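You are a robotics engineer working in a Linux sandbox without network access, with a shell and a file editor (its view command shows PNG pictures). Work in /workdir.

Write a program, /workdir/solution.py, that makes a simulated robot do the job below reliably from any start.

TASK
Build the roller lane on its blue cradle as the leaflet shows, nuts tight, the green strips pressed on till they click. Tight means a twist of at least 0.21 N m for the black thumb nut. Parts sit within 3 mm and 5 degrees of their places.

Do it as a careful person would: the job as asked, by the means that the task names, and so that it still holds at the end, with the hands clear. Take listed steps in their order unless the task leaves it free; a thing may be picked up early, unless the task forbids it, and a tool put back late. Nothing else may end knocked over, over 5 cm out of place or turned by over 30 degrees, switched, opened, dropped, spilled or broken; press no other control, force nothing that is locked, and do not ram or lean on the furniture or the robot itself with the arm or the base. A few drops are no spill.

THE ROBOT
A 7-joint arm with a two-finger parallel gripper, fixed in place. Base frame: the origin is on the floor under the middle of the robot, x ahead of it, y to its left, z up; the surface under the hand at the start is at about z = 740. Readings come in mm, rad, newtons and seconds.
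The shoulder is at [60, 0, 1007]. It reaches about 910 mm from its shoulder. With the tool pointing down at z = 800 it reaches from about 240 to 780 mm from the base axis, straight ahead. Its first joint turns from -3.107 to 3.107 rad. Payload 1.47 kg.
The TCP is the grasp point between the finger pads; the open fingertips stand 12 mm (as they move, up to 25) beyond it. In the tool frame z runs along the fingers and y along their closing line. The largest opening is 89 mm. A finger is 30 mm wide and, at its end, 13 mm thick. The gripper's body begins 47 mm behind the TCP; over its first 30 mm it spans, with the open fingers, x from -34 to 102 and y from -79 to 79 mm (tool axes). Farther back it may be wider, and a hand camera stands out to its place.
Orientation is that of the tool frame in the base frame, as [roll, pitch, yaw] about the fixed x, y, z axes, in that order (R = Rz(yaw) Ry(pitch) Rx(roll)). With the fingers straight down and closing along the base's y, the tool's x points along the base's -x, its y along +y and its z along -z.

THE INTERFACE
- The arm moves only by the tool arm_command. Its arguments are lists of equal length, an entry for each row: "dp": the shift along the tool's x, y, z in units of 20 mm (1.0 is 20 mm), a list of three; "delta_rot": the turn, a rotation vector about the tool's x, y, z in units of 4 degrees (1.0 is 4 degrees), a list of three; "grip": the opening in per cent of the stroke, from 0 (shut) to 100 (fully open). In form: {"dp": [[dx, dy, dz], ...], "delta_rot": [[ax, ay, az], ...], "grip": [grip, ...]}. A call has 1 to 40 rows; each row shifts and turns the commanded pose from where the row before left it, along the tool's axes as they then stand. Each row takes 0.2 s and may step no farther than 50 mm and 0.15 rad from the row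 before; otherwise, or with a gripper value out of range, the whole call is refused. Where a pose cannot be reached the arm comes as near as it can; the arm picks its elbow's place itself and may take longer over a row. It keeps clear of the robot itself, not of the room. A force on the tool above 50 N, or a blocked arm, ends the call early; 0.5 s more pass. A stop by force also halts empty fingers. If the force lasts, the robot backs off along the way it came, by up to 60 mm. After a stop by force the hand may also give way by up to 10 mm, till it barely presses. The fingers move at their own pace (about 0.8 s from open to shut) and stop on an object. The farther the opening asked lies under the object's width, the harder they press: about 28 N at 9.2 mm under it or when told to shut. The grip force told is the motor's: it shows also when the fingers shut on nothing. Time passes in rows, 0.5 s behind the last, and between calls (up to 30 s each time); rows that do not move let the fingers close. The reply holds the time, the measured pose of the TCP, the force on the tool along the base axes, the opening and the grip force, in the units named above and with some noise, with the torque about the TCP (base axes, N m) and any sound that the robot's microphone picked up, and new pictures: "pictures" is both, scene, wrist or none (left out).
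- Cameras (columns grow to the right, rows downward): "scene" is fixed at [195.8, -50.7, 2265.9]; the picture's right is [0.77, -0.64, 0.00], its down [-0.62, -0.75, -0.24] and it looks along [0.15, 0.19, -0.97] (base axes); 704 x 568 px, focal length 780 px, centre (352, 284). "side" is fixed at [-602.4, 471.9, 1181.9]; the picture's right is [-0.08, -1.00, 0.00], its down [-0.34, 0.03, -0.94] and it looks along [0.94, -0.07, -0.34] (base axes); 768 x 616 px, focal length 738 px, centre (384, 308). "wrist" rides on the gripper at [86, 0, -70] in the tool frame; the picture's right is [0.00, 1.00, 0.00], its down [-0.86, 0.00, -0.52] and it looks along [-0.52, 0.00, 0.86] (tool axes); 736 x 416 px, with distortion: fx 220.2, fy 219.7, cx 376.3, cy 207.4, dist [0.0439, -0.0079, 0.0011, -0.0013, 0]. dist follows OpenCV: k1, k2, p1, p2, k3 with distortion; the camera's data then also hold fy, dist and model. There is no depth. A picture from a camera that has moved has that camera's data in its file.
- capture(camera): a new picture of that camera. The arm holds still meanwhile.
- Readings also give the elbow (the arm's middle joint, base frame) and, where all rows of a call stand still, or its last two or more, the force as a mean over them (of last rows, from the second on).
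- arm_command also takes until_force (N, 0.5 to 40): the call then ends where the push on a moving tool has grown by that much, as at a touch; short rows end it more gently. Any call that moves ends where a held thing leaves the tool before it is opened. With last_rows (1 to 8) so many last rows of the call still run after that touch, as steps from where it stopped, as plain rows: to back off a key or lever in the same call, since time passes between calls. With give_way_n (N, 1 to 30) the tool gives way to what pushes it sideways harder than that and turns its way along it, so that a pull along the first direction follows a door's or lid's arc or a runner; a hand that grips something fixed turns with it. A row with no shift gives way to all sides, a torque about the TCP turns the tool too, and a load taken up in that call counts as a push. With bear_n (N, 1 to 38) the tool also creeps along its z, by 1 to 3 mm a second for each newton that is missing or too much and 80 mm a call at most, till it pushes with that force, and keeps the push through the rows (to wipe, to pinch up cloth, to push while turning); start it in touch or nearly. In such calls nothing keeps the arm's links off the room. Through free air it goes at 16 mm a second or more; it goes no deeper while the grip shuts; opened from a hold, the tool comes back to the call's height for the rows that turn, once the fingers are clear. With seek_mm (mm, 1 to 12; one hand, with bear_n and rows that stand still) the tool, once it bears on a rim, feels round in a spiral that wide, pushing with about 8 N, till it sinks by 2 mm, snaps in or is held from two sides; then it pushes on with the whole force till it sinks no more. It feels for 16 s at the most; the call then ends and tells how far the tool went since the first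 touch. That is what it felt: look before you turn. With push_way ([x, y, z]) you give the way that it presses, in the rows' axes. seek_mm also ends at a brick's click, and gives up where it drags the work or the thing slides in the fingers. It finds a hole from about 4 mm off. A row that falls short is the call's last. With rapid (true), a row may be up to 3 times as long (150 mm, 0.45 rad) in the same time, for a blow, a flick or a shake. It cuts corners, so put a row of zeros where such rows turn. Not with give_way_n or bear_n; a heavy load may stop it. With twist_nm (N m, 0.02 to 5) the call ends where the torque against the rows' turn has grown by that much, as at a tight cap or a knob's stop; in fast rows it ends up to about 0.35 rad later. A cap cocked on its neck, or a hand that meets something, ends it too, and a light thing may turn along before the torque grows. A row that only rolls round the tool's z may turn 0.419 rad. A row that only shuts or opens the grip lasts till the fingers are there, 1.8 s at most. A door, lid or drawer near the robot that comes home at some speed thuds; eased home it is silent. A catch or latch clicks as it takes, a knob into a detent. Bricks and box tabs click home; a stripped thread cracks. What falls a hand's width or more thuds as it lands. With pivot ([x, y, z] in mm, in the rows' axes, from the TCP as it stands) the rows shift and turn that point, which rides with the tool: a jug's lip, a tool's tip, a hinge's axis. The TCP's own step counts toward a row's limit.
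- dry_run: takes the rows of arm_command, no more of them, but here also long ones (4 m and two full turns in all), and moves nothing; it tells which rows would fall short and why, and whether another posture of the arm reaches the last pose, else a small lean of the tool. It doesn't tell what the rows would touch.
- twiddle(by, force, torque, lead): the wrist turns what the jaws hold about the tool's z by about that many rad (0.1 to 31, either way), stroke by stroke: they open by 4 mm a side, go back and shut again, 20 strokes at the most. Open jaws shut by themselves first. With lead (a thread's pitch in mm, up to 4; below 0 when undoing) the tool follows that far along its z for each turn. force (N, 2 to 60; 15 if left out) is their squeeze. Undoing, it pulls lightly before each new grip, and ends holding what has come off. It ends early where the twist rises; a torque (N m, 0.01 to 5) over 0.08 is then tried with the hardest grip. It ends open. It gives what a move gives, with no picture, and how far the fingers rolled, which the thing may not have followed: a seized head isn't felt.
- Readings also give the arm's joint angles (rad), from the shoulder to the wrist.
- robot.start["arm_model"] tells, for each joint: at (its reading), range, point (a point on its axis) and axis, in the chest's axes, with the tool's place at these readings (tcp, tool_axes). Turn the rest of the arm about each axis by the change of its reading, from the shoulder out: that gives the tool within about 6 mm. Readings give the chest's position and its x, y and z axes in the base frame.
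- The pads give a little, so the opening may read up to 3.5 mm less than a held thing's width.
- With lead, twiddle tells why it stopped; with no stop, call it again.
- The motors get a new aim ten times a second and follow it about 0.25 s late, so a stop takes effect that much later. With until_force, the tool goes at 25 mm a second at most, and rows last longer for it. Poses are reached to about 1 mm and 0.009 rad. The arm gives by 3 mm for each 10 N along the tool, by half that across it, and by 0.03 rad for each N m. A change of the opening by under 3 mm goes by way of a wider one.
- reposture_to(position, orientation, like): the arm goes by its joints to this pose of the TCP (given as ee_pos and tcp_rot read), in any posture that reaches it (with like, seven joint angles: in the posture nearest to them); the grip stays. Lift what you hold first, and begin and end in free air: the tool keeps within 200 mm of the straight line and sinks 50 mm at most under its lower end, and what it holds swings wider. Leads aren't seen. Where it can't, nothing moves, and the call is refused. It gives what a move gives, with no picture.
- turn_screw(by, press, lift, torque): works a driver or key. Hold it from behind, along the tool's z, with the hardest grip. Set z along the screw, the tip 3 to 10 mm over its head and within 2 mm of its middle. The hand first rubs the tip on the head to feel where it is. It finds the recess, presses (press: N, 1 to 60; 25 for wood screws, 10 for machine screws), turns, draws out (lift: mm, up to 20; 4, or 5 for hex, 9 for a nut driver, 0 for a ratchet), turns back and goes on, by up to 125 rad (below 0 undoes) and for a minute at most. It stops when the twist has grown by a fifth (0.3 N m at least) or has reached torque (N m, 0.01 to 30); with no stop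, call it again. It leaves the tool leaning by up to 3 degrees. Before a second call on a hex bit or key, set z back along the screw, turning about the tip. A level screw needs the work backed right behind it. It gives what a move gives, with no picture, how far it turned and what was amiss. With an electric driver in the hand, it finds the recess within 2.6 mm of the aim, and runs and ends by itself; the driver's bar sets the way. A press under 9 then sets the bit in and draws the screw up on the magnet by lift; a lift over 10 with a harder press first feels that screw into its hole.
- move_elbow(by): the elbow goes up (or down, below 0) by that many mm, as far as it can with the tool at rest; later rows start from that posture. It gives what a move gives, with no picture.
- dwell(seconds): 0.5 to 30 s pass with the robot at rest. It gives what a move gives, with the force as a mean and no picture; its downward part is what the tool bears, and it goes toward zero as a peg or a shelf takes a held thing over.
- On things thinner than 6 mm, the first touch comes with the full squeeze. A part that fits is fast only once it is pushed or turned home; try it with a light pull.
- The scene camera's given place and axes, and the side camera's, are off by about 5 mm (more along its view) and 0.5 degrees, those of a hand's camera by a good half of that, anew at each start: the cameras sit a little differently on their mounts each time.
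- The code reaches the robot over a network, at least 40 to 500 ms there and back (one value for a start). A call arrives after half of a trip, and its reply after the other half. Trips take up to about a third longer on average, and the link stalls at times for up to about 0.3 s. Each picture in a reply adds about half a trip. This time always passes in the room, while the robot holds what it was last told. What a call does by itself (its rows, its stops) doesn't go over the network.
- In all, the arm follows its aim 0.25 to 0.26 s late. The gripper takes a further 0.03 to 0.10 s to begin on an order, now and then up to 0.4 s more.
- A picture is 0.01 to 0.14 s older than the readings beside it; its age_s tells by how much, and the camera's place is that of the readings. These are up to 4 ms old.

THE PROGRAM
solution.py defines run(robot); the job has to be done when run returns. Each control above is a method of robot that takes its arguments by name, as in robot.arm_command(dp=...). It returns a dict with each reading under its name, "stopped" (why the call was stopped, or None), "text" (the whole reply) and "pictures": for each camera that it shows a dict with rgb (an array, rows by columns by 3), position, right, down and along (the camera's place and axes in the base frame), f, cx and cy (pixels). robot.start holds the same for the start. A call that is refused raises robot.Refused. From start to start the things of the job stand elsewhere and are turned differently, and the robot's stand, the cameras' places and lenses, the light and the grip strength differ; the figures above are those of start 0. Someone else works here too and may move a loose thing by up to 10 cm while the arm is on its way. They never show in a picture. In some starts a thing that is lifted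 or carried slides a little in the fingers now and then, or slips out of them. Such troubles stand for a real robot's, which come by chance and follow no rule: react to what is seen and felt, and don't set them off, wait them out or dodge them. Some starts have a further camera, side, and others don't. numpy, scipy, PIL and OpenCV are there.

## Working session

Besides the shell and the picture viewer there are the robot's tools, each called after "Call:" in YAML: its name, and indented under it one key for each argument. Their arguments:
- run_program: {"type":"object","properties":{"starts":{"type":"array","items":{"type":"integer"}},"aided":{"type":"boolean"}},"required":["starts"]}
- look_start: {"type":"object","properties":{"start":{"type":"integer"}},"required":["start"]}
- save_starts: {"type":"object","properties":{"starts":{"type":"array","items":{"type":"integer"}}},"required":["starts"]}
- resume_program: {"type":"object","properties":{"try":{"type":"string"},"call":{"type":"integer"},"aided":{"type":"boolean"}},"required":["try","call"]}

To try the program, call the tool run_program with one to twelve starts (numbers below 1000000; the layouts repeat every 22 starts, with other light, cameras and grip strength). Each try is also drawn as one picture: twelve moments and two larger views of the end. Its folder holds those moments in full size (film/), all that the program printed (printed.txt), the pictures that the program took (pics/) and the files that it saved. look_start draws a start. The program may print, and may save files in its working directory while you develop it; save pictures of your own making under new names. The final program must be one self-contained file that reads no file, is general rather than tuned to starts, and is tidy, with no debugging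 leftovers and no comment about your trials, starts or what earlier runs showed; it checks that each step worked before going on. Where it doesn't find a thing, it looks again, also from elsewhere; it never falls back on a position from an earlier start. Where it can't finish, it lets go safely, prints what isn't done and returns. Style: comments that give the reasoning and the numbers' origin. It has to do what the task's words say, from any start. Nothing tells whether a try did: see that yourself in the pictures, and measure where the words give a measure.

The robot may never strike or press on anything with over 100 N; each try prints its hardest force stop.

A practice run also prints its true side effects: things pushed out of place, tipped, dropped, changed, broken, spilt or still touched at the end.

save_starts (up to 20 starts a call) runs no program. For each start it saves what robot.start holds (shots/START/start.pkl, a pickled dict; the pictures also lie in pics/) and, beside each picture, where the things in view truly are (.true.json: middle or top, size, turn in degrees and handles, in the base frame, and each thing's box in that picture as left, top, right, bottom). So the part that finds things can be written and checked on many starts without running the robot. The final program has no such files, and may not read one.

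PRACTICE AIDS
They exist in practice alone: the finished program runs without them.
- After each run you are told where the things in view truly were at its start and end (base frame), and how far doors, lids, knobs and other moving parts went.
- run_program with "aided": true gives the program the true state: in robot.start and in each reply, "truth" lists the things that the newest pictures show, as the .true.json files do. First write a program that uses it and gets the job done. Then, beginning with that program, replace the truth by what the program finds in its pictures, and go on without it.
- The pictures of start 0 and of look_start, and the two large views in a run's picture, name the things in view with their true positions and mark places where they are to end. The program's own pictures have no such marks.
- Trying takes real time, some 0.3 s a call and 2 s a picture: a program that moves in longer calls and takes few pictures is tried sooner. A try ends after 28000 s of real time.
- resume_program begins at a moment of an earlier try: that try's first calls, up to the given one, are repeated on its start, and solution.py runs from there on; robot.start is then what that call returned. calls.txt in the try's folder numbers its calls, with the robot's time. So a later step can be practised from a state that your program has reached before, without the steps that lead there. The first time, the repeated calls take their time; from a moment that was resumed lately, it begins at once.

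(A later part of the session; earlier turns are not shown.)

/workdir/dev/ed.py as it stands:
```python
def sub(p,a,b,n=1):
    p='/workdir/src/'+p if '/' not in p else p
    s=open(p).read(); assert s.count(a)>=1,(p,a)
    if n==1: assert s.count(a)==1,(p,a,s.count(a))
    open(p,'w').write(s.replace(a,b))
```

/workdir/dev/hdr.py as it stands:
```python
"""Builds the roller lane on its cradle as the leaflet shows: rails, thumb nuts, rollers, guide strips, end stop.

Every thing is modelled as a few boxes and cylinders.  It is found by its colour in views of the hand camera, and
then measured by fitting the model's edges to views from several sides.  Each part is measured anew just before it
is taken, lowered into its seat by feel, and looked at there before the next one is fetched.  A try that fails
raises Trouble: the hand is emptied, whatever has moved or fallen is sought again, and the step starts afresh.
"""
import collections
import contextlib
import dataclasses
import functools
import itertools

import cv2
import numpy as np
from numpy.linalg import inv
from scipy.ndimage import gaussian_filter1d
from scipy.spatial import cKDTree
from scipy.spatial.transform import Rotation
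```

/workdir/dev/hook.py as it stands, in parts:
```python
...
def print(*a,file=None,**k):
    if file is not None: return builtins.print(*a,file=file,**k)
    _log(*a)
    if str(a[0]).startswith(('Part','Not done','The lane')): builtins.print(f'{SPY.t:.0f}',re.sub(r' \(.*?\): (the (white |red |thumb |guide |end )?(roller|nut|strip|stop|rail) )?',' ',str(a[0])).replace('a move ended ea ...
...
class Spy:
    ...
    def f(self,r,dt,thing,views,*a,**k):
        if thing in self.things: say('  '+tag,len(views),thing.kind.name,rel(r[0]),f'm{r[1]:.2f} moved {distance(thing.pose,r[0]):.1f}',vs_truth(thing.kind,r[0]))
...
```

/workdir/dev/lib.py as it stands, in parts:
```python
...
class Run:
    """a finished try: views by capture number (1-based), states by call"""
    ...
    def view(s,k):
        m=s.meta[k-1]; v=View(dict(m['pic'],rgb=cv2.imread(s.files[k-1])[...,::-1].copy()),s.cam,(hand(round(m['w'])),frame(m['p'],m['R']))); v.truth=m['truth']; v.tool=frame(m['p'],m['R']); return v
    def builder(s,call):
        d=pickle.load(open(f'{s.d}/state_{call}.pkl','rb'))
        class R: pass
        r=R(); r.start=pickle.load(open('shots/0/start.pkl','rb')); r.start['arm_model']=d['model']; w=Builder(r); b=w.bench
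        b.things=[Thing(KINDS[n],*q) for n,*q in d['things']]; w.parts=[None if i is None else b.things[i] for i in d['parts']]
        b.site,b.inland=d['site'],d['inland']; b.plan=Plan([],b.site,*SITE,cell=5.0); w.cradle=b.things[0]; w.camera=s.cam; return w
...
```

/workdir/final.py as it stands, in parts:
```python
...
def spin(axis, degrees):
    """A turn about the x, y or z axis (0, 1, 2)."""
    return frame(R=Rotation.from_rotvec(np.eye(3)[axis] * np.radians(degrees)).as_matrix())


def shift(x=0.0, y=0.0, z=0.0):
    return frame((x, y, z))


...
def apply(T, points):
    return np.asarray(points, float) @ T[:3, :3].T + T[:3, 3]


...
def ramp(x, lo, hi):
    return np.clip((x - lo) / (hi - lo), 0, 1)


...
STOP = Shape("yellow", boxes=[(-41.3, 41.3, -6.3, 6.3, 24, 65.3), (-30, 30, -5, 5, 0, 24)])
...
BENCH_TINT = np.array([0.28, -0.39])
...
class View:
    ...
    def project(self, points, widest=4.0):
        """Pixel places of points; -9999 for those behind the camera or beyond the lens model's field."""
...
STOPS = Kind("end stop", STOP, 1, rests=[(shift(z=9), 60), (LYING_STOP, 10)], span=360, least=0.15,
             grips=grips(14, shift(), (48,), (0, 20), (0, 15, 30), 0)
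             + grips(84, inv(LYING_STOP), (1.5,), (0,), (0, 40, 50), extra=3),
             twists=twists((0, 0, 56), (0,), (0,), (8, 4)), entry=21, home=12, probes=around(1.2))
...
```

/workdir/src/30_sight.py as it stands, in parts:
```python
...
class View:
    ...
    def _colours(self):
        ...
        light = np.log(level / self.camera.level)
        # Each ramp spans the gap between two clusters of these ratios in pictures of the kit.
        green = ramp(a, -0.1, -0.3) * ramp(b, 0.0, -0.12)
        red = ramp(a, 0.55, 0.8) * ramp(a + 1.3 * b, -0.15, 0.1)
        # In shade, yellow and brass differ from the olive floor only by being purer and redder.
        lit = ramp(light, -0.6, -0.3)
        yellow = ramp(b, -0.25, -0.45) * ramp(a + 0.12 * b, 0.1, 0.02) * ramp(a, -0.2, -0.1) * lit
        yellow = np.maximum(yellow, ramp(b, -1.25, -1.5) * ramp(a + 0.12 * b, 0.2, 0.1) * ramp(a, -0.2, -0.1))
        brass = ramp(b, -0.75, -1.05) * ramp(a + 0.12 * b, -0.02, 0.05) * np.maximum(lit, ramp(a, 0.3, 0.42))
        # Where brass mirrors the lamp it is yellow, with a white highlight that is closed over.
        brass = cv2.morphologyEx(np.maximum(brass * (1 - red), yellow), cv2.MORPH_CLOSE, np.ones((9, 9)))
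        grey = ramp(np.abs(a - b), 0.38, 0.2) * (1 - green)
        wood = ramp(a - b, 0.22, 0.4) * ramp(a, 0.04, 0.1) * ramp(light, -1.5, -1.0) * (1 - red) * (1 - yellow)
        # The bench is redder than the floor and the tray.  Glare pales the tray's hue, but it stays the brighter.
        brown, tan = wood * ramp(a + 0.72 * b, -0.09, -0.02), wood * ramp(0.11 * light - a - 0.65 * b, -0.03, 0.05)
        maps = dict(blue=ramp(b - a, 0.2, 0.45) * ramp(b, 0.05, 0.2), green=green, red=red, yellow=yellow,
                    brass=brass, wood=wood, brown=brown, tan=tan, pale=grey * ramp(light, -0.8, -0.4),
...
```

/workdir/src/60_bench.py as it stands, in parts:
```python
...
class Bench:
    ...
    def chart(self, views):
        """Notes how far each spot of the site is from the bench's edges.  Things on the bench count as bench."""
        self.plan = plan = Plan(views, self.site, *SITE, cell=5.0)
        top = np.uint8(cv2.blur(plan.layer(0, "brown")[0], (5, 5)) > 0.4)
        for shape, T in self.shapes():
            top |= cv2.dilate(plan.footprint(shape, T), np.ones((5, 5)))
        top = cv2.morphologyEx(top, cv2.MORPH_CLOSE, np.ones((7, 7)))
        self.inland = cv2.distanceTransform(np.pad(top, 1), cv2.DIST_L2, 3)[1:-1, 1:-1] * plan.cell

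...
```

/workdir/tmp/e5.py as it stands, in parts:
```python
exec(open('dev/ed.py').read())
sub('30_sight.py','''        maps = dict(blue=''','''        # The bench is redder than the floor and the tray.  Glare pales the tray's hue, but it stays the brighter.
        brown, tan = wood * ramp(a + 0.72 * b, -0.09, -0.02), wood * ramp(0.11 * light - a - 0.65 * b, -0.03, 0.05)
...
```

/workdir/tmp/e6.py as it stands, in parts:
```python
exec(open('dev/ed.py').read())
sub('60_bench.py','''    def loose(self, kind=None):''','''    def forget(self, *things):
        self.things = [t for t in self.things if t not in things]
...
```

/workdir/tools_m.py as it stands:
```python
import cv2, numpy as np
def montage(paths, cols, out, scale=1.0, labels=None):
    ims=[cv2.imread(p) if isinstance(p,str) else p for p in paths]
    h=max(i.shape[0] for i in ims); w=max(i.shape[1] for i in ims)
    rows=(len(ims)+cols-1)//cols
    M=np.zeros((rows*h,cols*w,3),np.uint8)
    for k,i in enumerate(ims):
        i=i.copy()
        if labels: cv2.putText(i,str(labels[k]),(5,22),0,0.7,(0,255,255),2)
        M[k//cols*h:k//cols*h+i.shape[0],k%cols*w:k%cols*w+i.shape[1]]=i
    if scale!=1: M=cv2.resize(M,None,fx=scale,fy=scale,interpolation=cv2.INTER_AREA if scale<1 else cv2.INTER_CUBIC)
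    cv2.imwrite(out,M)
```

View /workdir/tmp/a.png

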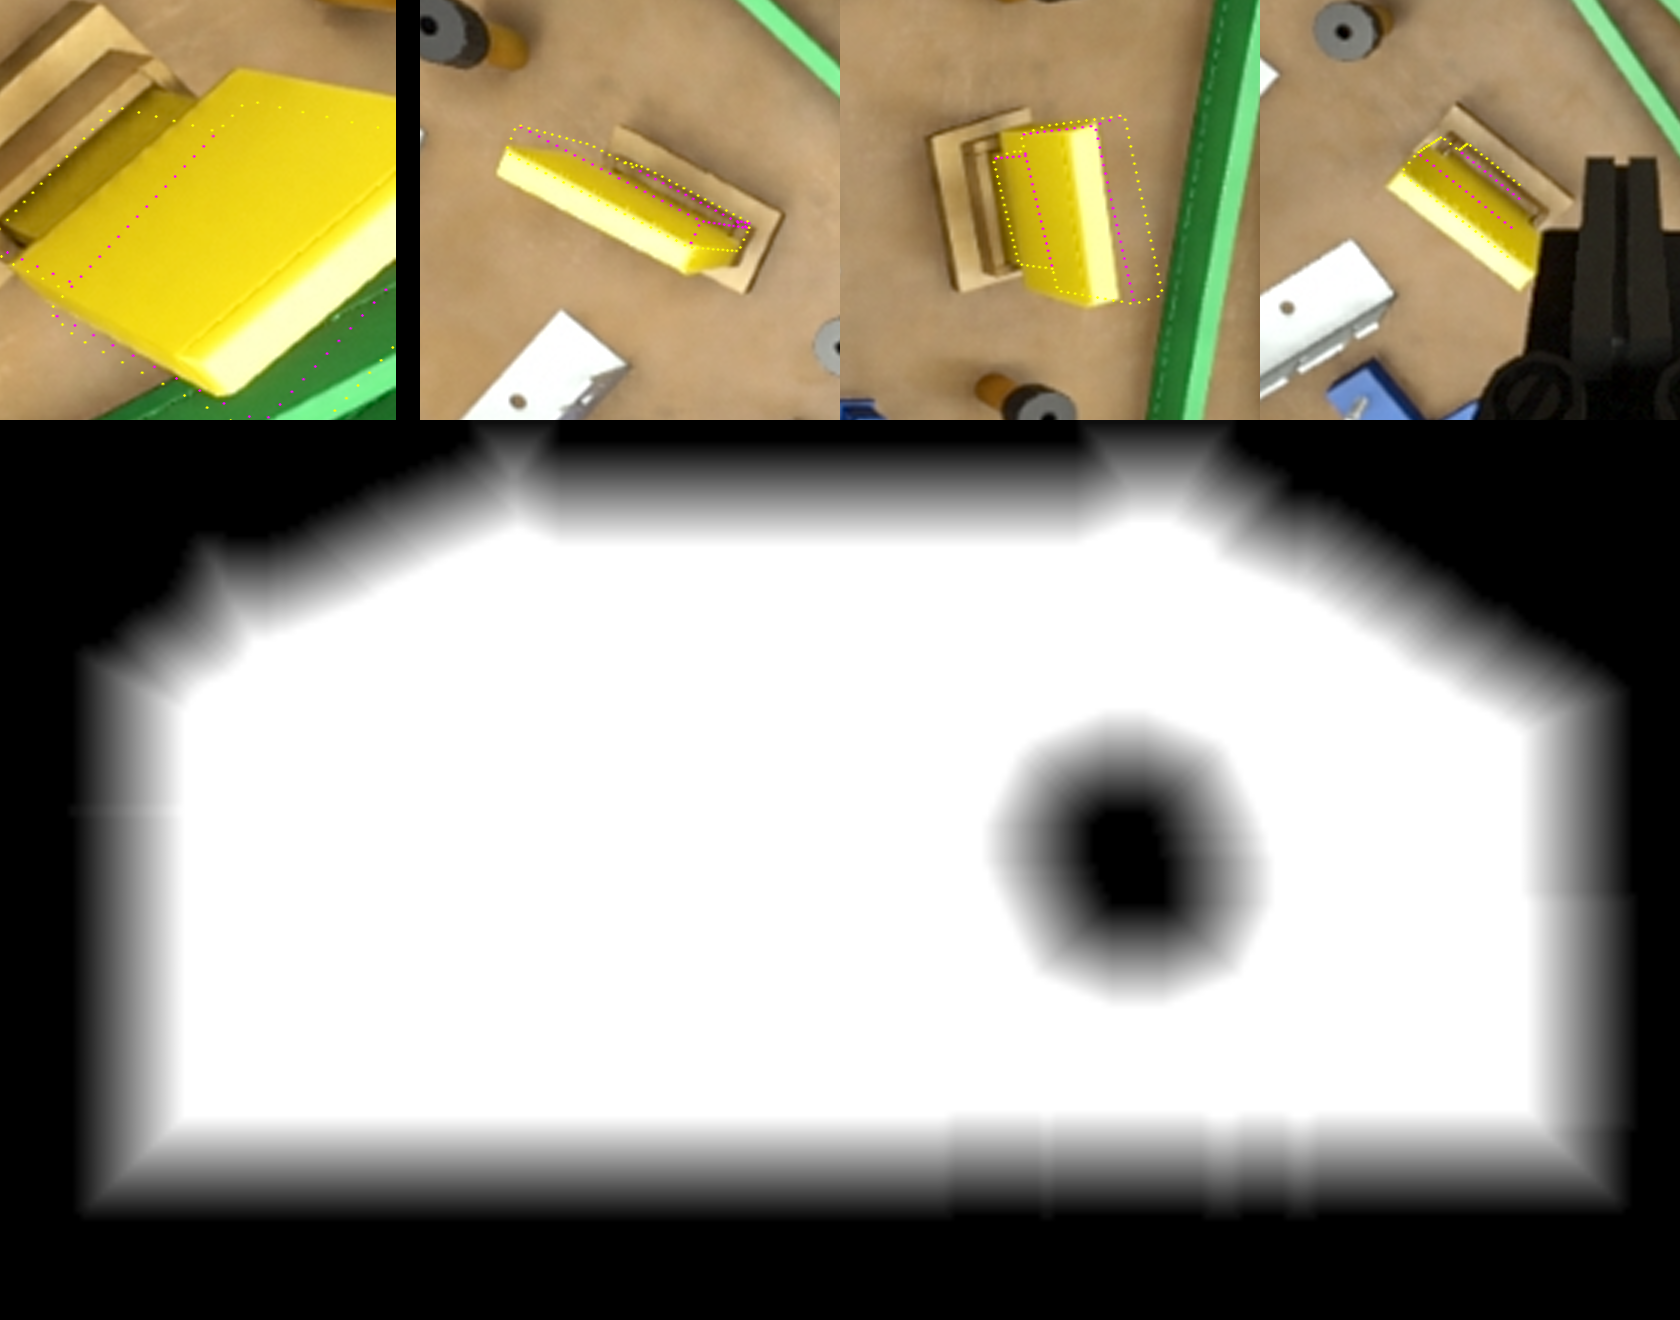

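```bash
cd /workdir; export OMP_NUM_THREADS=1 OPENBLAS_NUM_THREADS=1; cat > tmp/t7.py <<'E'
exec(open('dev/lib.py').read())
for d in sorted(glob.glob('runs/023*')+glob.glob('runs/03[01]*')):
    r=Run(d[5:]); call=min(int(f.split('_')[-1][:-4]) for f in glob.glob(d+'/state_*.pkl')); w=r.builder(call); b=w.bench
    st=[t.pose for t in b.things if t.kind is STOPS] or [shift(639,194,749)@spin(2,60)]
    ins=[];out=[];tops=[]
    for k in range(2,13):
        v=r.view(k)
        rgb=cv2.GaussianBlur(v.rgb.astype(np.float32),(0,0),0.6)+5
        cast=r.cam.tint-BENCH_TINT
        bb=np.log(rgb[...,2]/rgb[...,1])-cast[1]
        m=np.zeros(bb.shape,np.uint8); uv=v.project(apply(st[0],STOP.corners[0]))
        if (uv[:,0]>-999).all(): cv2.fillConvexPoly(m,cv2.convexHull(uv.astype(np.int32)),1)
        clip=(rgb[...,:2].min(2)>250)&(v.open>0)
        ins+=list(bb[clip&(cv2.erode(m,np.ones((3,3)))>0)]); out+=list(bb[clip&(cv2.dilate(m,np.ones((15,15)))==0)])
    P=lambda x,q: np.round(np.percentile(x,q),2) if len(x) else None
    print(d[-3:],np.round(cast,2),round(r.cam.level),'stop',len(ins),P(ins,[50,90,98]),'else',len(out),P(out,[0.2,1,5,50]),flush=True)
E
python tmp/t7.py
```

```text
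220 [ 0.08 -0.09] 85 stop 158 [-1.41 -1.38 -1.3 ] else 7659 [-0.01  0.    0.01  0.03]
221 [ 0.04 -0.08] 90 stop 802 [-0.77 -0.59 -0.54] else 2787 [0.   0.   0.01 0.02]
222 [-0.04 -0.  ] 126 stop 2169 [-0.53 -0.45 -0.38] else 160391 [-0.2  -0.07 -0.07 -0.04]
223 [ 0.04 -0.11] 89 stop 354 [-0.59 -0.58 -0.57] else 9247 [-0.    0.    0.01  0.08]
224 [ 0.04 -0.06] 93 stop 773 [-0.71 -0.62 -0.6 ] else 1854 [-0.03 -0.03 -0.02 -0.02]
225 [ 0.11 -0.12] 76 stop 0 None else 152 [0.06 0.06 0.06 0.1 ]
226 [ 0.11 -0.12] 95 stop 1080 [-0.73 -0.57 -0.52] else 15745 [-0.9  -0.75 -0.02  0.03]
227 [ 0.01 -0.08] 77 stop 0 None else 323 [0.04 0.05 0.05 0.06]
228 [-0.02 -0.02] 94 stop 4 [-1.11 -1.1  -1.09] else 575 [-0.02 -0.02 -0.02 -0.02]
229 [ 0.07 -0.08] 108 stop 1599 [-0.69 -0.45 -0.42] else 113156 [-0.16 -0.04 -0.03  0.02]
246 [ 0.02 -0.03] 88 stop 641 [-0.74 -0.63 -0.6 ] else 429 [-0.03 -0.03 -0.02  0.02]
247 [ 0.13 -0.18] 85 stop 7 [-0.66 -0.65 -0.64] else 7803 [0.01 0.02 0.02 0.12]
248 [ 0.08 -0.14] 80 stop 20 [-0.5  -0.49 -0.49] else 390 [0.03 0.04 0.04 0.08]
249 [ 0.08 -0.09] 91 stop 338 [-0.7  -0.62 -0.61] else 964 [0.   0.   0.01 0.04]
250 [ 0.04 -0.06] 74 stop 0 None else 1 [0.06 0.06 0.06 0.06]
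251 [ 0.1  -0.12] 83 stop 0 None else 68 [0.09 0.09 0.09 0.12]
252 [ 0.05 -0.09] 83 stop 278 [-0.98 -0.89 -0.85] else 9504 [-0.01 -0.    0.    0.04]
253 [-0.04  0.03] 101 stop 553 [-0.64 -0.59 -0.57] else 19362 [-0.08 -0.08 -0.08 -0.06]
254 [ 0.02 -0.02] 103 stop 1262 [-1.22 -1.   -0.89] else 81956 [-0.06 -0.05 -0.04 -0.01]
255 [-0.07 -0.06] 95 stop 450 [-0.49 -0.44 -0.44] else 290 [-0.   -0.   -0.    0.01]
256 [ 0.04 -0.14] 92 stop 1182 [-0.57 -0.43 -0.39] else 20880 [-0.    0.    0.01  0.02]
257 [ 0.07 -0.09] 81 stop 0 None else 1902 [0.05 0.05 0.06 0.06]
258 [0.01 0.03] 110 stop 1338 [-0.51 -0.39 -0.35] else 90174 [-0.09 -0.08 -0.08 -0.06]
259 [-0.01 -0.11] 96 stop 2300 [-0.74 -0.55 -0.51] else 13401 [-0.01 -0.01 -0.01  0.07]
260 [ 0.04 -0.06] 96 stop 1206 [-0.49 -0.38 -0.34] else 20285 [-0.04 -0.03 -0.02  0.01]
261 [ 0.04 -0.08] 90 stop 325 [-0.41 -0.33 -0.31] else 38018 [-0.04 -0.03 -0.03 -0.01]
262 [-0.02 -0.05] 115 stop 3038 [-0.35 -0.28 -0.23] else 83816 [-0.04 -0.04 -0.03  0.02]
263 [ 0.07 -0.09] 72 stop 0 None else 287 [-0.02 -0.02 -0.01 -0.  ]
264 [-0.01  0.04] 111 stop 1344 [-0.51 -0.42 -0.4 ] else 73521 [-0.08 -0.08 -0.08 -0.04]
265 [ 0.07 -0.06] 71 stop 0 None else 2146 [-0.01 -0.01 -0.01 -0.  ]
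266 [ 0.02 -0.05] 132 stop 1799 [-0.15 -0.07 -0.06] else 94184 [-0.05 -0.04 -0.03  0.03]
267 [ 0.1  -0.12] 85 stop 162 [-1.31 -1.22 -1.12] else 4923 [0.02 0.03 0.03 0.07]
```

```bash
cd /workdir; export OMP_NUM_THREADS=1 OPENBLAS_NUM_THREADS=1; cat > tmp/e1.py <<'E'
exec(open('dev/ed.py').read())
sub('30_sight.py','''        brass = ramp(b, -0.75, -1.05)''','''        # Under a strong lamp the stop's top is nearly white: red and green are at their limit, and blue is not.
        yellow = np.maximum(yellow, ramp(rgb[..., :2].min(2), 248, 256) * ramp(b + max(cast[1], 0), -0.06, -0.13))
        brass = ramp(b, -0.75, -1.05)''')
sub('60_bench.py','''        top = cv2.morphologyEx(top, cv2.MORPH_CLOSE, np.ones((7, 7)))
''','''        top = np.uint8(binary_fill_holes(cv2.morphologyEx(top, cv2.MORPH_CLOSE, np.ones((7, 7)))))
''')
E
python tmp/e1.py; cat dev/hdr.py; cat dev/ed.py; cat src/40_arm.py
```

```text
"""Builds the roller lane on its cradle as the leaflet shows: rails, thumb nuts, rollers, guide strips, end stop.

Every thing is modelled as a few boxes and cylinders.  It is found by its colour in views of the hand camera, and
then measured by fitting the model's edges to views from several sides.  Each part is measured anew just before it
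is taken, lowered into its seat by feel, and looked at there before the next one is fetched.  A try that fails
raises Trouble: the hand is emptied, whatever has moved or fallen is sought again, and the step starts afresh.
"""
import collections
import contextlib
import dataclasses
import functools
import itertools

import cv2
import numpy as np
from numpy.linalg import inv
from scipy.ndimage import gaussian_filter1d
from scipy.spatial import cKDTree
from scipy.spatial.transform import Rotation

def sub(p,a,b,n=1):
    p='/workdir/src/'+p if '/' not in p else p
    s=open(p).read(); assert s.count(a)>=1,(p,a)
    if n==1: assert s.count(a)==1,(p,a,s.count(a))
    open(p,'w').write(s.replace(a,b))


# ---------------------------------------------------------------- the arm

STROKE = 89.0
CAMERA_AT, CAMERA_SLANT = np.array([86.0, 0.0, -70.0]), 31         # in the tool frame, from the task


class Trouble(Exception):
    """A step did not work out.  It can be tried again after a new look."""


def tip_depth(width):
    """How far the fingertips stand beyond the TCP: they swing on 52.6 mm links, deepest at 20 mm."""
    return 25.2 - 52.6 + np.sqrt(52.6 ** 2 - ((width - 20) / 2) ** 2)


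@functools.lru_cache(maxsize=None)
def hand(width):
    """The gripper at that opening: fingers, knuckles and links, then its body and the camera."""
    h, t = width / 2, tip_depth(width)
    return Shape(boxes=mirrored([(-15, 15, h, h + 13, t - 42, t), (-16, 16, h, h + 22, t - 52, t - 34),
                                 (-16, 16, 0.7 * h, 0.6 * h + 36, -60, t - 50)])
                 + [(-38, 38, -56, 56, -220, -47), (38, 106, -30, 30, -130, -54)])


@functools.lru_cache(maxsize=None)
def jaw_space(width):
    """The space between the pads, which they sweep as they shut."""
    return Shape(boxes=[(-15, 15, -width / 2, width / 2, tip_depth(width) - 40, tip_depth(width))])


@functools.lru_cache(maxsize=None)
def fingers(width):
    """Points on the last 40 mm of the fingers."""
    skin = hand(width).skin
    return skin[skin[:, 2] > tip_depth(width) - 40]


def hand_down(p, facing, lean=0.0):
    """The tool at p with its fingers down and its camera looking toward `facing` (degrees).

    A lean above 0 tips the fingers toward the camera's side, so that the camera looks more steeply down."""
    return frame(p) @ spin(2, facing) @ spin(1, 180 + lean)


def pose_of(reply):
    return frame(reply["ee_pos"], Rotation.from_euler("xyz", reply["tcp_rot"]).as_matrix())


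def wrapped(degrees):
    return (degrees + 180) % 360 - 180


class Kinematics:
    """The arm with its elbow straight above the line from shoulder to wrist (third joint at 0)."""

    def __init__(self, start):
        model, chest = start["arm_model"], np.array(start["chest position"])
        self.at, self.limits = np.array(model["at"]), np.array(model["range"])
        self.points, self.axes = np.array(model["point"]) + chest, unit(model["axis"])
        self.tool = frame(np.array(model["tcp"]) + chest,
                          Rotation.from_matrix(np.array(model["tool_axes"]).T).as_matrix())
        self.shoulder, self.wrist = self.points[0], apply(inv(self.tool), self.points[5])

    def bearing(self, p):
        return heading(p - self.shoulder)

    def roll(self, T):
        """About where the last joint stands at that pose (degrees): 0 when the camera faces the robot."""
        return wrapped(self.bearing(T[:3, 3]) - heading(T[:3, 1]) - 90)

    def forward(self, q):
        T, points, axes = np.eye(4), [], []
        turns = Rotation.from_rotvec(self.axes * (q - self.at)[:, None]).as_matrix()
        for point, axis, R in zip(self.points, self.axes, turns):
            points.append(apply(T, point))
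            axes.append(T[:3, :3] @ axis)
            T = T @ frame(point - R @ point, R)
        return T @ self.tool, np.array(points), np.array(axes)

    def solve(self, T):
        """Joint angles for a tool pose, or None near a joint's limit or full stretch."""
        # The sixth joint circles the tool's axis, and by the arm model gets 648 mm from the shoulder at most.
        x, y, z = apply(inv(T), self.shoulder)
        if np.hypot(np.hypot(x, y) - np.hypot(*self.wrist[:2]), z - self.wrist[2]) > 646:
            return None
        if np.linalg.norm((apply(T, (0, 0, -150)) - self.shoulder)[:2]) < 200:     # too near the robot's own body
            return None
        q = np.array([np.radians(self.bearing(T[:3, 3])), 0.3, 0, 1.8, 0, 1.0, np.radians(self.roll(T))])
        free = [0, 1, 3, 4, 5, 6]
        for _ in range(20):
            now, points, axes = self.forward(q)
            turn = Rotation.from_matrix(T[:3, :3] @ now[:3, :3].T).as_rotvec()
            error = np.r_[T[:3, 3] - now[:3, 3], 300 * turn]                   # a rad counts as 300 mm
            if np.linalg.norm(error) < 0.5:
                inside = (q > self.limits[:, 0] + 0.08).all() and (q < self.limits[:, 1] - 0.08).all()
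                return q if inside else None
            J = np.vstack([np.cross(axes, now[:3, 3] - points).T, 300 * axes.T])[:, free]
            d = np.linalg.solve(J.T @ J + 30 * np.eye(6), J.T @ error)
            q[free] += d / max(1.0, np.abs(d).max() / 0.4)
        return None

    def reaches(self, T, bend=-np.pi):
        """Whether the arm gets there with turning room left in its last joint, and its sixth bent by over `bend`.

        To bend the wrist backward, the arm swings its elbow round, unless it is well stretched and goes straight."""
        q = self.solve(T) if abs(self.roll(T)) < 135 else None
        if q is None or q[5] <= bend:
            return False
        forward, sideways = np.sin(q[5]) * np.cos(q[4]), np.sin(q[5]) * np.sin(q[4])
        return forward > -0.1 or abs(sideways) < 0.15 and q[3] < 2.5

    def between(self, A, B, step, turn=7.0, roll=None):
        """Poses on the straight way from A to B, turning the way round that the last joint allows."""
        sweep = wrapped(self.bearing(B[:3, 3]) - self.bearing(A[:3, 3]))
        yaw = sweep - self.roll(B) + (self.roll(A) if roll is None else roll + wrapped(self.roll(A) - roll))
        tilt = Rotation.from_matrix((inv(A) @ spin(2, -yaw) @ B)[:3, :3]).as_rotvec()
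        n = int(max(distance(A, B) / step, (abs(yaw) + np.degrees(np.linalg.norm(tilt))) / turn)) + 1
        return [frame(A[:3, 3] + t * (B[:3, 3] - A[:3, 3]),
                      spin(2, t * yaw)[:3, :3] @ A[:3, :3] @ Rotation.from_rotvec(t * tilt).as_matrix())
                for t in np.arange(1, n + 1) / n]


class Arm:
    """Moves in the base frame.  Rows count from the commanded pose, so that is tracked as `aim`."""

    def __init__(self, robot):
        self.robot, self.kin = robot, Kinematics(robot.start)
        self.note(robot.start)
        self.aim, self.opening = self.pose, self.width

    def note(self, reply):
        self.reply, self.pose, self.width = reply, pose_of(reply), reply["width"]
        self.roll = np.degrees(reply["joint angles"][6])

    def rows(self, poses, **how):
        """Runs through the poses, one a row; tells whether the robot ended the move early."""
        for i in range(0, len(poses), 40):
            part = poses[i:i + 40]
            steps = [inv(A) @ B for A, B in zip([self.aim] + part, part)]
            self.note(self.robot.arm_command(
                dp=[(D[:3, 3] / 20).tolist() for D in steps],
                delta_rot=[(Rotation.from_matrix(D[:3, :3]).as_rotvec(degrees=True) / 4).tolist() for D in steps],
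                grip=[100 * min(self.opening / STROKE, 1)] * len(steps), **how))
            if self.reply["stopped"] or distance(self.pose, part[-1]) > 12:
                # The aim is now where the tool got to.  On a straight way down, its line is known exactly.
                straight = "until_force" in how and angle_between(self.aim, part[-1]) < 0.1
                way = unit(part[-1][:3, 3] - self.aim[:3, 3])
                along = way * (way @ (self.pose[:3, 3] - self.aim[:3, 3]))
                self.aim = frame(along) @ self.aim if straight else self.pose
                return True
            self.aim = part[-1]
        return False

    def move(self, T, step=40.0):
        """A move through free air, of `step` mm in each 0.2 s."""
        if self.rows(self.kin.between(self.aim, T, step, roll=self.roll)):
            self.back_off(f"a move ended early ({self.reply['stopped'] or 'it fell short'})")

    def lower(self, depth):
        """Goes down where nothing should be in the way, ready to stop if something is."""
        end = self.aim[2, 3] - depth
        if depth > 0.5 and self.feel(-depth, 6, 2.5) and self.pose[2, 3] > end + 2.5:
            self.back_off("the hand met something on its way down")

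    def back_off(self, why):
        """Straight up is the one way that drags nothing along."""
        self.rows(self.kin.between(self.aim, lifted(self.aim, 40), 10))
        raise Trouble(why)

    def settle(self, T, step=15.0):
        """Goes to T.  A move lands up to 1 mm off, which the readings show, so it then makes up for that."""
        self.move(T, step)
        for _ in range(3):
            miss = (T[:3, 3] - self.pose[:3, 3]) * (1, 1, 0)
            if np.linalg.norm(miss) < 0.45:
                break
            self.move(frame(0.7 * miss) @ self.aim)

    def feel(self, dz, force, step=1.0):
        """Goes up or down by dz till the push on the tool has grown by `force`; tells whether it has."""
        return self.rows(self.kin.between(self.aim, lifted(self.aim, dz), step), until_force=force)

    def seek(self, reach):
        """Feels round for a hole under the held part, and pushes it in as far as it goes."""
        self.note(self.robot.arm_command(dp=[[0, 0, 0]] * 3, delta_rot=[[0, 0, 0]] * 3, grip=[0] * 3, bear_n=8,
                                         seek_mm=reach, push_way=(-UP @ self.aim[:3, :3]).tolist()))
        self.aim = self.pose

    def wipe(self, way, force):
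        """Moves by `way` while bearing down with that force."""
        self.rows([self.aim] * 3 + self.kin.between(self.aim, frame(way) @ self.aim, 7), bear_n=force)
        self.aim = self.pose

    def jaws(self, opening):
        self.opening = opening
        self.rows([self.aim])

    def repose(self, T):
        """Takes the plain posture at T, which also makes the aim exactly known again."""
        like = self.kin.solve(T)
        if like is not None:
            with contextlib.suppress(self.robot.Refused):
                self.note(self.robot.reposture_to(
                    position=T[:3, 3].tolist(), like=like.tolist(),
                    orientation=Rotation.from_matrix(T[:3, :3]).as_euler("xyz").tolist()))
                self.aim = T
```

```bash
cd /workdir; grep -n "" runs/031_start263/log.txt | sed -n '/STEP 14/,$p' | cut -c1-200 | head -70; cat dev/hook.py
```

```text
250:1585 #759 p158 ==== STEP 14 red roller
251:1585 #759 p158 PICK red roller [-409.2  -86.9   11. ] y-1.4 p0.1 r-0.0
252:1598 #767 p161   measure 3 red roller [-414.3  -87.4   10.8] y-1.4 p0.0 r-0.0 m0.95 moved 5.1 
253:1598 #767 p161   follow 3 tray [-295.1   64.6    0.2] y0.3 p0.3 r-0.0 m0.37 moved 0.4 
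254:1604 #771 p162   follow 1 red roller [-415.1  -87.1   10.8] y-1.1 p0.0 r-0.0 m0.88 moved 0.8 
255:1604 #771 p162   measure 4 red roller [-414.3  -87.4   10.7] y-1.4 p0.0 r-0.0 m0.94 moved 0.1 
256:1613 #775 p162   feel False [-414.6  -86.7   31. ] y-1.2 p0.2 r-0.1 F [0.7, -0.3, 0.1] M [-0.01, 0.0, 0.0]
257:1623 #778 p162   feel False [140.3  -4.   69.6] y-90.2 p0.4 r0.3 F [-0.1, 0.4, -0.4] M [-0.04, 0.0, -0.03]
258:1623 #779 p163   slide [0. 0. 0.] 0 deg planned 
259:1623 #779 p163   cradle match 0.56 share 0.20
260:1633 #783 p163   feel True [141.1  -3.4  49.6] y-90.3 p0.1 r0.3 F [0.2, -0.5, -1.1] M [-0.03, 0.01, -0.01]
261:1645 #784 p163   seek [141.   -4.2  42.7] y-90.0 p-0.1 r-1.0 stopped in row 3: it sank and bears again, or is h
262:1647 #785 p163   feel True [141.   -4.1  42.6] y-90.1 p-0.2 r-1.0 F [-0.2, -0.4, 0.3] M [0.02, -0.01, -0.24]
263:1658 #793 p166   measure 3 red roller [140.7  -1.8  44. ] y-90.9 p-0.6 r0.1 m0.81 moved 6.7 
264:1666 #799 p169   measure 3 red roller [140.5  -1.7  43.7] y-90.8 p-0.9 r0.2 m0.74 moved 0.3 
265:Part 14 (red roller): the red roller does not sit right.
266:1676 #805 p172   follow 3 cradle [ 0.4 -3.1  0.1] y-0.1 p0.2 r-0.1 m0.59 moved 0.2 
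267:1676 #805 p172 ==== STEP 14 red roller
268:1676 #805 p172 PICK red roller [140.5  -1.7  43.7] y-90.8 p-0.9 r0.2
269:1689 #813 p175   measure 3 red roller [140.6  -2.3  43.8] y-90.8 p-0.8 r0.2 m0.84 moved 0.5 
270:1689 #813 p175   plan red roller [-0.   0.  17.5] dir [0.0, -0.0, -1.0] 26 cost 2.2 roll -18 0.2s
271:1693 #816 p176   follow 1 red roller [140.5  -1.7  43.7] y-90.7 p-0.8 r0.2 m0.75 moved 0.6 
272:1693 #816 p176   measure 4 red roller [140.6  -2.3  43.6] y-90.8 p-1.1 r0.2 m0.79 moved 0.2 
273:1705 #823 p176   feel True [141.1  -4.   42.8] y-91.1 p-1.0 r0.1 F [-4.6, 1.5, 0.9] M [0.02, 0.04, -0.12]
274:Part 14 (red roller): the red roller is held fast.
275:1716 #831 p179   follow 3 cradle [ 0.2 -4.   0.1] y-0.3 p0.1 r-0.1 m0.60 moved 0.9 
276:1716 #831 p179 ==== STEP 14 red roller
277:1716 #831 p179 PICK red roller [141.1  -4.   42.8] y-91.1 p-1.0 r0.1
278:1728 #839 p182   measure 3 red roller [140.4  -3.8  42.8] y-91.2 p-0.6 r0.2 m0.83 moved 0.7 
279:1728 #839 p182   plan red roller [14.   0.  17.5] dir [0.0, -0.0, -1.0] 26 cost 3.1 roll -18 0.3s
280:1732 #842 p183   follow 1 red roller [140.7  -7.   42.7] y-91.1 p-0.6 r0.2 m0.76 moved 3.2 
281:1732 #842 p183   measure 4 red roller [140.6  -3.8  42.8] y-91.2 p-0.7 r0.2 m0.77 moved 0.1 
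282:1741 #847 p183   feel True [140.9  -5.6  42.8] y-91.5 p-0.4 r0.1 F [-4.4, 1.9, 2.1] M [0.05, -0.01, -0.15]
283:Part 14 (red roller): the red roller is held fast.
284:1752 #855 p186   follow 3 cradle [ 0.2 -4.7  0.1] y-0.7 p0.2 r-0.1 m0.60 moved 0.6 
285:1752 #855 p186 SEARCH None
286:1778 #868 p192   follow 6 tray [-294.9   64.6   -0.4] y0.3 p0.0 r-0.0 m0.71 moved 0.6 
287:1778 #868 p192 discover 6 False 0s missing {}
288:1778 #868 p192 ==== STEP 14 red roller
289:1778 #868 p192 PICK red roller [140.9  -5.6  42.8] y-91.5 p-0.4 r0.1
290:1792 #876 p195   measure 3 red roller [140.5  -5.6  42.7] y-91.6 p-0.5 r0.1 m0.80 moved 0.4 
291:1792 #876 p195   plan red roller [-14.    0.   17.5] dir [0.0, 0.0, -1.0] 26 cost 3.0 roll -16 0.2s
292:1795 #879 p196   follow 1 red roller [140.4  -5.5  42.7] y-91.5 p-0.5 r0.1 m0.60 moved 0.2 
293:1795 #879 p196   measure 4 red roller [140.5  -5.6  42.7] y-91.6 p-0.5 r0.1 m0.75 moved 0.1 
294:1806 #886 p196   feel True [140.4  -7.3  42.9] y-91.8 p-0.4 r-0.0 F [-4.1, -2.0, 1.6] M [-0.04, -0.06, -0.1]
295:Part 14 (red roller): the red roller is held fast.
296:1817 #894 p199   follow 3 cradle [ 0.  -5.5  0.1] y-1.1 p0.2 r-0.1 m0.61 moved 0.9 
297:1817 #894 p199 ==== STEP 14 red roller
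298:1817 #894 p199 PICK red roller [140.4  -7.3  42.9] y-91.8 p-0.4 r-0.0
299:1829 #902 p202   measure 3 red roller [140.1  -7.3  42.4] y-91.9 p-0.3 r-0.0 m0.82 moved 0.6 
300:1829 #902 p202   plan red roller [28.  -0.  17.5] dir [0.0, 0.0, -1.0] 26 cost 4.2 roll -18 0.5s
301:1832 #905 p203   follow 1 red roller [139.9 -10.3  42.4] y-91.9 p-0.3 r-0.0 m0.81 moved 3.1 
302:1832 #905 p203   measure 4 red roller [140.   -7.4  42.3] y-91.9 p-0.2 r-0.0 m0.79 moved 0.2 
303:1844 #912 p203   feel True [139.9  -9.1  42.3] y-92.2 p-0.1 r0.1 F [-2.3, 0.7, 1.8] M [-0.05, 0.01, -0.13]
304:Part 14 (red roller): the red roller is held fast.
305:1855 #920 p206   follow 3 cradle [-0.4 -6.2  0. ] y-1.5 p0.1 r-0.1 m0.62 moved 0.8 
306:1855 #920 p206 SEARCH None
307:1878 #933 p212   follow 6 tray [-295.    64.6   -0.4] y0.3 p0.1 r-0.0 m0.69 moved 0.0 
308:1878 #933 p212 discover 6 False 0s missing {}
309:1878 #933 p212 ==== STEP 14 red roller
310:1878 #933 p212 PICK red roller [139.9  -9.1  42.3] y-92.2 p-0.1 r0.1
311:1891 #941 p215   measure 3 red roller [139.6  -8.6  43. ] y-92.2 p-0.4 r0.1 m0.84 moved 0.9 
312:1891 #941 p215   plan red roller [18.4  0.  19.7] dir [-0.17, 0.0, -0.98] 26 cost 4.6 roll -17 0.4s
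313:1895 #944 p216   follow 1 red roller [139.5 -11.5  43. ] y-92.0 p-0.4 r0.1 m0.64 moved 2.9 
314:1895 #944 p216   measure 4 red roller [139.5 -11.5  43. ] y-92.2 p-0.3 r0.1 m0.77 moved 2.9 
315:1904 #949 p216   feel True [139.1 -13.5  43.1] y-92.5 p-0.1 r0.1 F [-4.4, 1.2, 3.3] M [0.02, 0.0, -0.14]
316:Part 14 (red roller): the red roller is held fast.
317:1916 #957 p219   follow 3 cradle [-1.  -7.2  0. ] y-1.9 p0.1 r-0.1 m0.63 moved 1.1 
318:1916 #957 p219 ==== STEP 14 red roller
319:1916 #957 p219 PICK red roller [139.1 -13.5  43.1] y-92.5 p-0.1 r0.1


# ======== development hook (not part of the final program)
import pickle, sys, time, traceback, re
np.set_printoptions(suppress=True, precision=1, linewidth=200)
import builtins
LOG=[]
def _log(*a,**k):
    if not LOG: LOG.append(open('log.txt','w'))
    builtins.print(*a,file=LOG[0],flush=True)
def print(*a,file=None,**k):
    if file is not None: return builtins.print(*a,file=file,**k)
    _log(*a)
    if str(a[0]).startswith(('Part','Not done','The lane')): builtins.print(f'{SPY.t:.0f}',re.sub(r' \(.*?\): (the (white |red |thumb |guide |end )?(roller|nut|strip|stop|rail) )?',' ',str(a[0])).replace('a move ended early (stopped in row','row')[:60],flush=True)
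SKIP=('t','ee_pos','tcp_rot','contact_force','torque','width','gripper_force','joint angles','elbow','chest position','chest axes',"joints allow a turn about the tool's z of",'mean force','truth')
class Spy:
    def __init__(s,robot): s.r=robot; s.start=robot.start; s.Refused=robot.Refused; s.log=open('moves.txt','w'); s.n=0; s.t=0; s.truth=[]; s.pics=0; s.last=robot.start; s.meta=[]
    def __getattr__(s,name):
        f=getattr(s.r,name)
        def call(**kw):
            s.n+=1
            try: r=f(**kw)
            except s.Refused as e:
                print(f'{s.t:.0f} #{s.n} REFUSED {name} {e}'); raise
            s.t=r.get('t',s.t)
            if name=='capture':
                s.pics+=1; s.truth=r.get('truth',[])
                s.meta.append(dict(n=s.n,p=s.last['ee_pos'],R=pose_of(s.last)[:3,:3],w=s.last['width'],pic={k:v for k,v in r['pictures']['wrist'].items() if k!='rgb'},truth=s.truth))
                pickle.dump(s.meta,open('meta.pkl','wb'))
                print(f'{s.t:.1f} #{s.n} capture {s.pics}',file=s.log,flush=True); return r
            s.last=r
            extra=[l[:110] for l in r['text'].split('\n') if l.split(':')[0] not in SKIP]
            o={k:v for k,v in kw.items() if k not in('dp','delta_rot','grip','position','orientation','like')}
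            line=f"{s.t:.1f} #{s.n} {name[:4]} n={len(kw.get('dp',[]))} {o or ''} p={r['ee_pos']} F={r['contact_force']} M={r['torque']} w={r['width']} q3={r['joint angles'][2]:.2f} q7={r['joint angles'][6]:.2f} {extra or ''}"
            print(line,file=s.log,flush=True)
            if (r['stopped'] and not o) or 'heard' in r or name=='twiddle': print('     ',line)
            return r
        return call
OFF={'cradle':shift(x=37,z=17.5),'rail':shift(y=-8,z=17),'guide strip':shift(z=11),'end stop':spin(2,90)@shift(z=33),'thumb nut':shift(z=22)}
def vs_truth(kind,T):
    X=T@OFF.get(kind.name,np.eye(4)); c=[t for t in SPY.truth if kind.name.split()[-1] in t['name']]
    if not c: return ''
    t=min(c,key=lambda t:np.linalg.norm(t['centre']-X[:3,3])); e=X[:3,:3].T@(X[:3,3]-t['centre'])
    return f" err{e} yaw {(heading(X[:3,0])-t['yaw']+90)%180-90:.1f} tilt {t['tilt']} " if np.linalg.norm(e)<40 else ' no truth'
def rel(T):
    D=inv(B.bench.site)@T; return f"{D[:3,3]} y{heading(D[:3,0]):.1f} p{np.degrees(np.arcsin(np.clip(D[2,0],-1,1))):.1f} r{np.degrees(np.arcsin(np.clip(D[2,1],-1,1))):.1f}"
def say(*a): _log(f'{SPY.t:.0f} #{SPY.n} p{SPY.pics}',*a)
def after(cls,name,f):
    old=getattr(cls,name)
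    def new(self,*a,**k):
        t=time.process_time(); r=old(self,*a,**k); f(self,r,time.process_time()-t,*a,**k); return r
    setattr(cls,name,new)
def before(cls,name,f):
    old=getattr(cls,name)
    def new(self,*a,**k): f(self,*a,**k); return old(self,*a,**k)
    setattr(cls,name,new)
def _m(tag):
    def f(self,r,dt,thing,views,*a,**k):
        if thing in self.things: say('  '+tag,len(views),thing.kind.name,rel(r[0]),f'm{r[1]:.2f} moved {distance(thing.pose,r[0]):.1f}',vs_truth(thing.kind,r[0]))
    return f
after(Bench,'measure',_m('measure')); after(Bench,'follow',_m('follow'))
after(Bench,'match',lambda s,r,dt,t,v: t.kind is CRADLES and say(f'  cradle match {r[0]:.2f} share {r[1]:.2f}'))
after(Arm,'seek',lambda s,r,dt,*a: say('  seek',rel(s.pose@inv(B.grip)),s.reply['stopped'][:50] if s.reply['stopped'] else None))
KINDS={k.name:k for k in SOUGHT+[CRADLES,HOLDERS]}
def dump(s,step):
    say(f'==== STEP {step+1}',STEPS[step][0].name)
    b=s.bench; pickle.dump(dict(things=[(t.kind.name,t.pose,t.fitted,t.put_by,t.fast) for t in b.things],parts=[b.things.index(t) if t else None for t in s.parts],site=b.site,inland=b.inland,mount=s.camera.mount,votes=s.camera.votes,level=s.camera.level,model=SPY.start['arm_model'],step=step,aim=s.arm.aim),open(f'state_{SPY.n+N0}.pkl','wb'))
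def restore(s,f):
    d=pickle.load(open(f,'rb')); b=s.bench; b.things=[Thing(KINDS[n],*r) for n,*r in d['things']]; s.parts=[None if i is None else b.things[i] for i in d['parts']]
    b.site,b.inland,s.camera.mount,s.camera.votes,s.camera.level=[d[k] for k in('site','inland','mount','votes','level')]; b.plan=Plan([],b.site,*SITE,cell=5.0); s.cradle=b.things[0]; return d
N0=0
before(Builder,'install',dump)
after(Bench,'guesses',lambda s,r,dt,k,plan,anywhere,hints=(): anywhere and say('  guesses',k.name,[(round(q,2),rel(t.pose)) for q,t in r[:3]]))
before(Worker,'unwind',lambda s: max(np.abs(s.arm.reply['joint angles'])[[2,4]])>1.3 and say('UNWIND',s.arm.reply['joint angles']))
def _d(self,r,dt,plan,kinds=None,anywhere=False,hints=()):
    say('discover',len(plan.views),anywhere,f'{dt:.0f}s missing',{k.name:self.missing(k) for k in SOUGHT if self.missing(k)})
    for t in self.things:
        if not hasattr(t,'told'): t.told=1; print('      ',t.kind.name,rel(t.pose))
after(Bench,'discover',_d)
after(Bench,'recheck',lambda s,r,dt,*a: r and say('GONE',[(t.kind.name,rel(t.pose)) for t in r]))
after(Worker,'survey',lambda s,r,dt: (say('mount',s.camera.mount[:3],np.degrees(s.camera.mount[3:]).round(2).tolist(),s.camera.tint.round(2).tolist()),pickle.dump(dict(mount=s.camera.mount,votes=s.camera.votes,cradle=s.cradle.pose),open('cal.pkl','wb'))))
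def _p(s,r,dt,thing,goals,*a):
    if r is None: (dt>2 or sys._getframe(2).f_code.co_name=='approach') and say('  plan',thing.kind.name,'None',f'{dt:.1f}s')
    else:
        D=inv(thing.pose)@r.tool
        if (dt>2 or r.cost>2) and sys._getframe(2).f_code.co_name=='approach': say('  plan',thing.kind.name,D[:3,3],'dir',D[:3,2].round(2).tolist(),r.opening,f'cost {r.cost:.1f}',f'roll {s.kin.roll(r.tool):.0f} {dt:.1f}s')
after(Worker,'plan',_p)
before(Worker,'pick',lambda s,t,g,*a: say('PICK',t.kind.name,rel(t.pose)))
before(Worker,'drag',lambda s,t: say('DRAG',t.kind.name,rel(t.pose)))
after(Arm,'wipe',lambda s,r,dt,way,f: say('  wipe',way@B.bench.site[:3,:3],rel(s.pose),s.reply['contact_force'],s.reply['stopped']))
before(Worker,'put_down',lambda s,g: say('PUT DOWN',rel(g)))
before(Worker,'search',lambda s,near=None: say('SEARCH',near))
_sl=slide_in_fingers
def slide_in_fingers(shape,T,pads,view):
    r=_sl(shape,T,pads,view); say('  slide',r[:3,3],f'{np.degrees(np.arcsin(r[0,2])):.0f} deg','planned',vs_truth(B.held.kind,T)); return r
def _f(s,r,dt,dz,force,step=1):
    if B.held is not None: say('  feel',r,rel(s.pose@inv(B.grip)),'F',s.reply['contact_force'],'M',s.reply['torque'])
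    elif r: say('  feel empty stopped',rel(s.pose))
after(Arm,'feel',_f)
after(Builder,'roll',lambda s,r,dt,*a,**k: r and say('  roll stopped',rel(s.arm.pose),s.arm.reply['torque']))
_init=Builder.__init__
def _i(self,robot):
    global B; B=self; _init(self,robot)
Builder.__init__=_i
_run=run
def run(robot):
    global SPY; SPY=Spy(robot); t=time.time()
    try: _run(SPY)
    except Exception: traceback.print_exc(file=sys.stdout)
    say('END cpu',round(time.process_time()),'real',round(time.time()-t))
import sys
```

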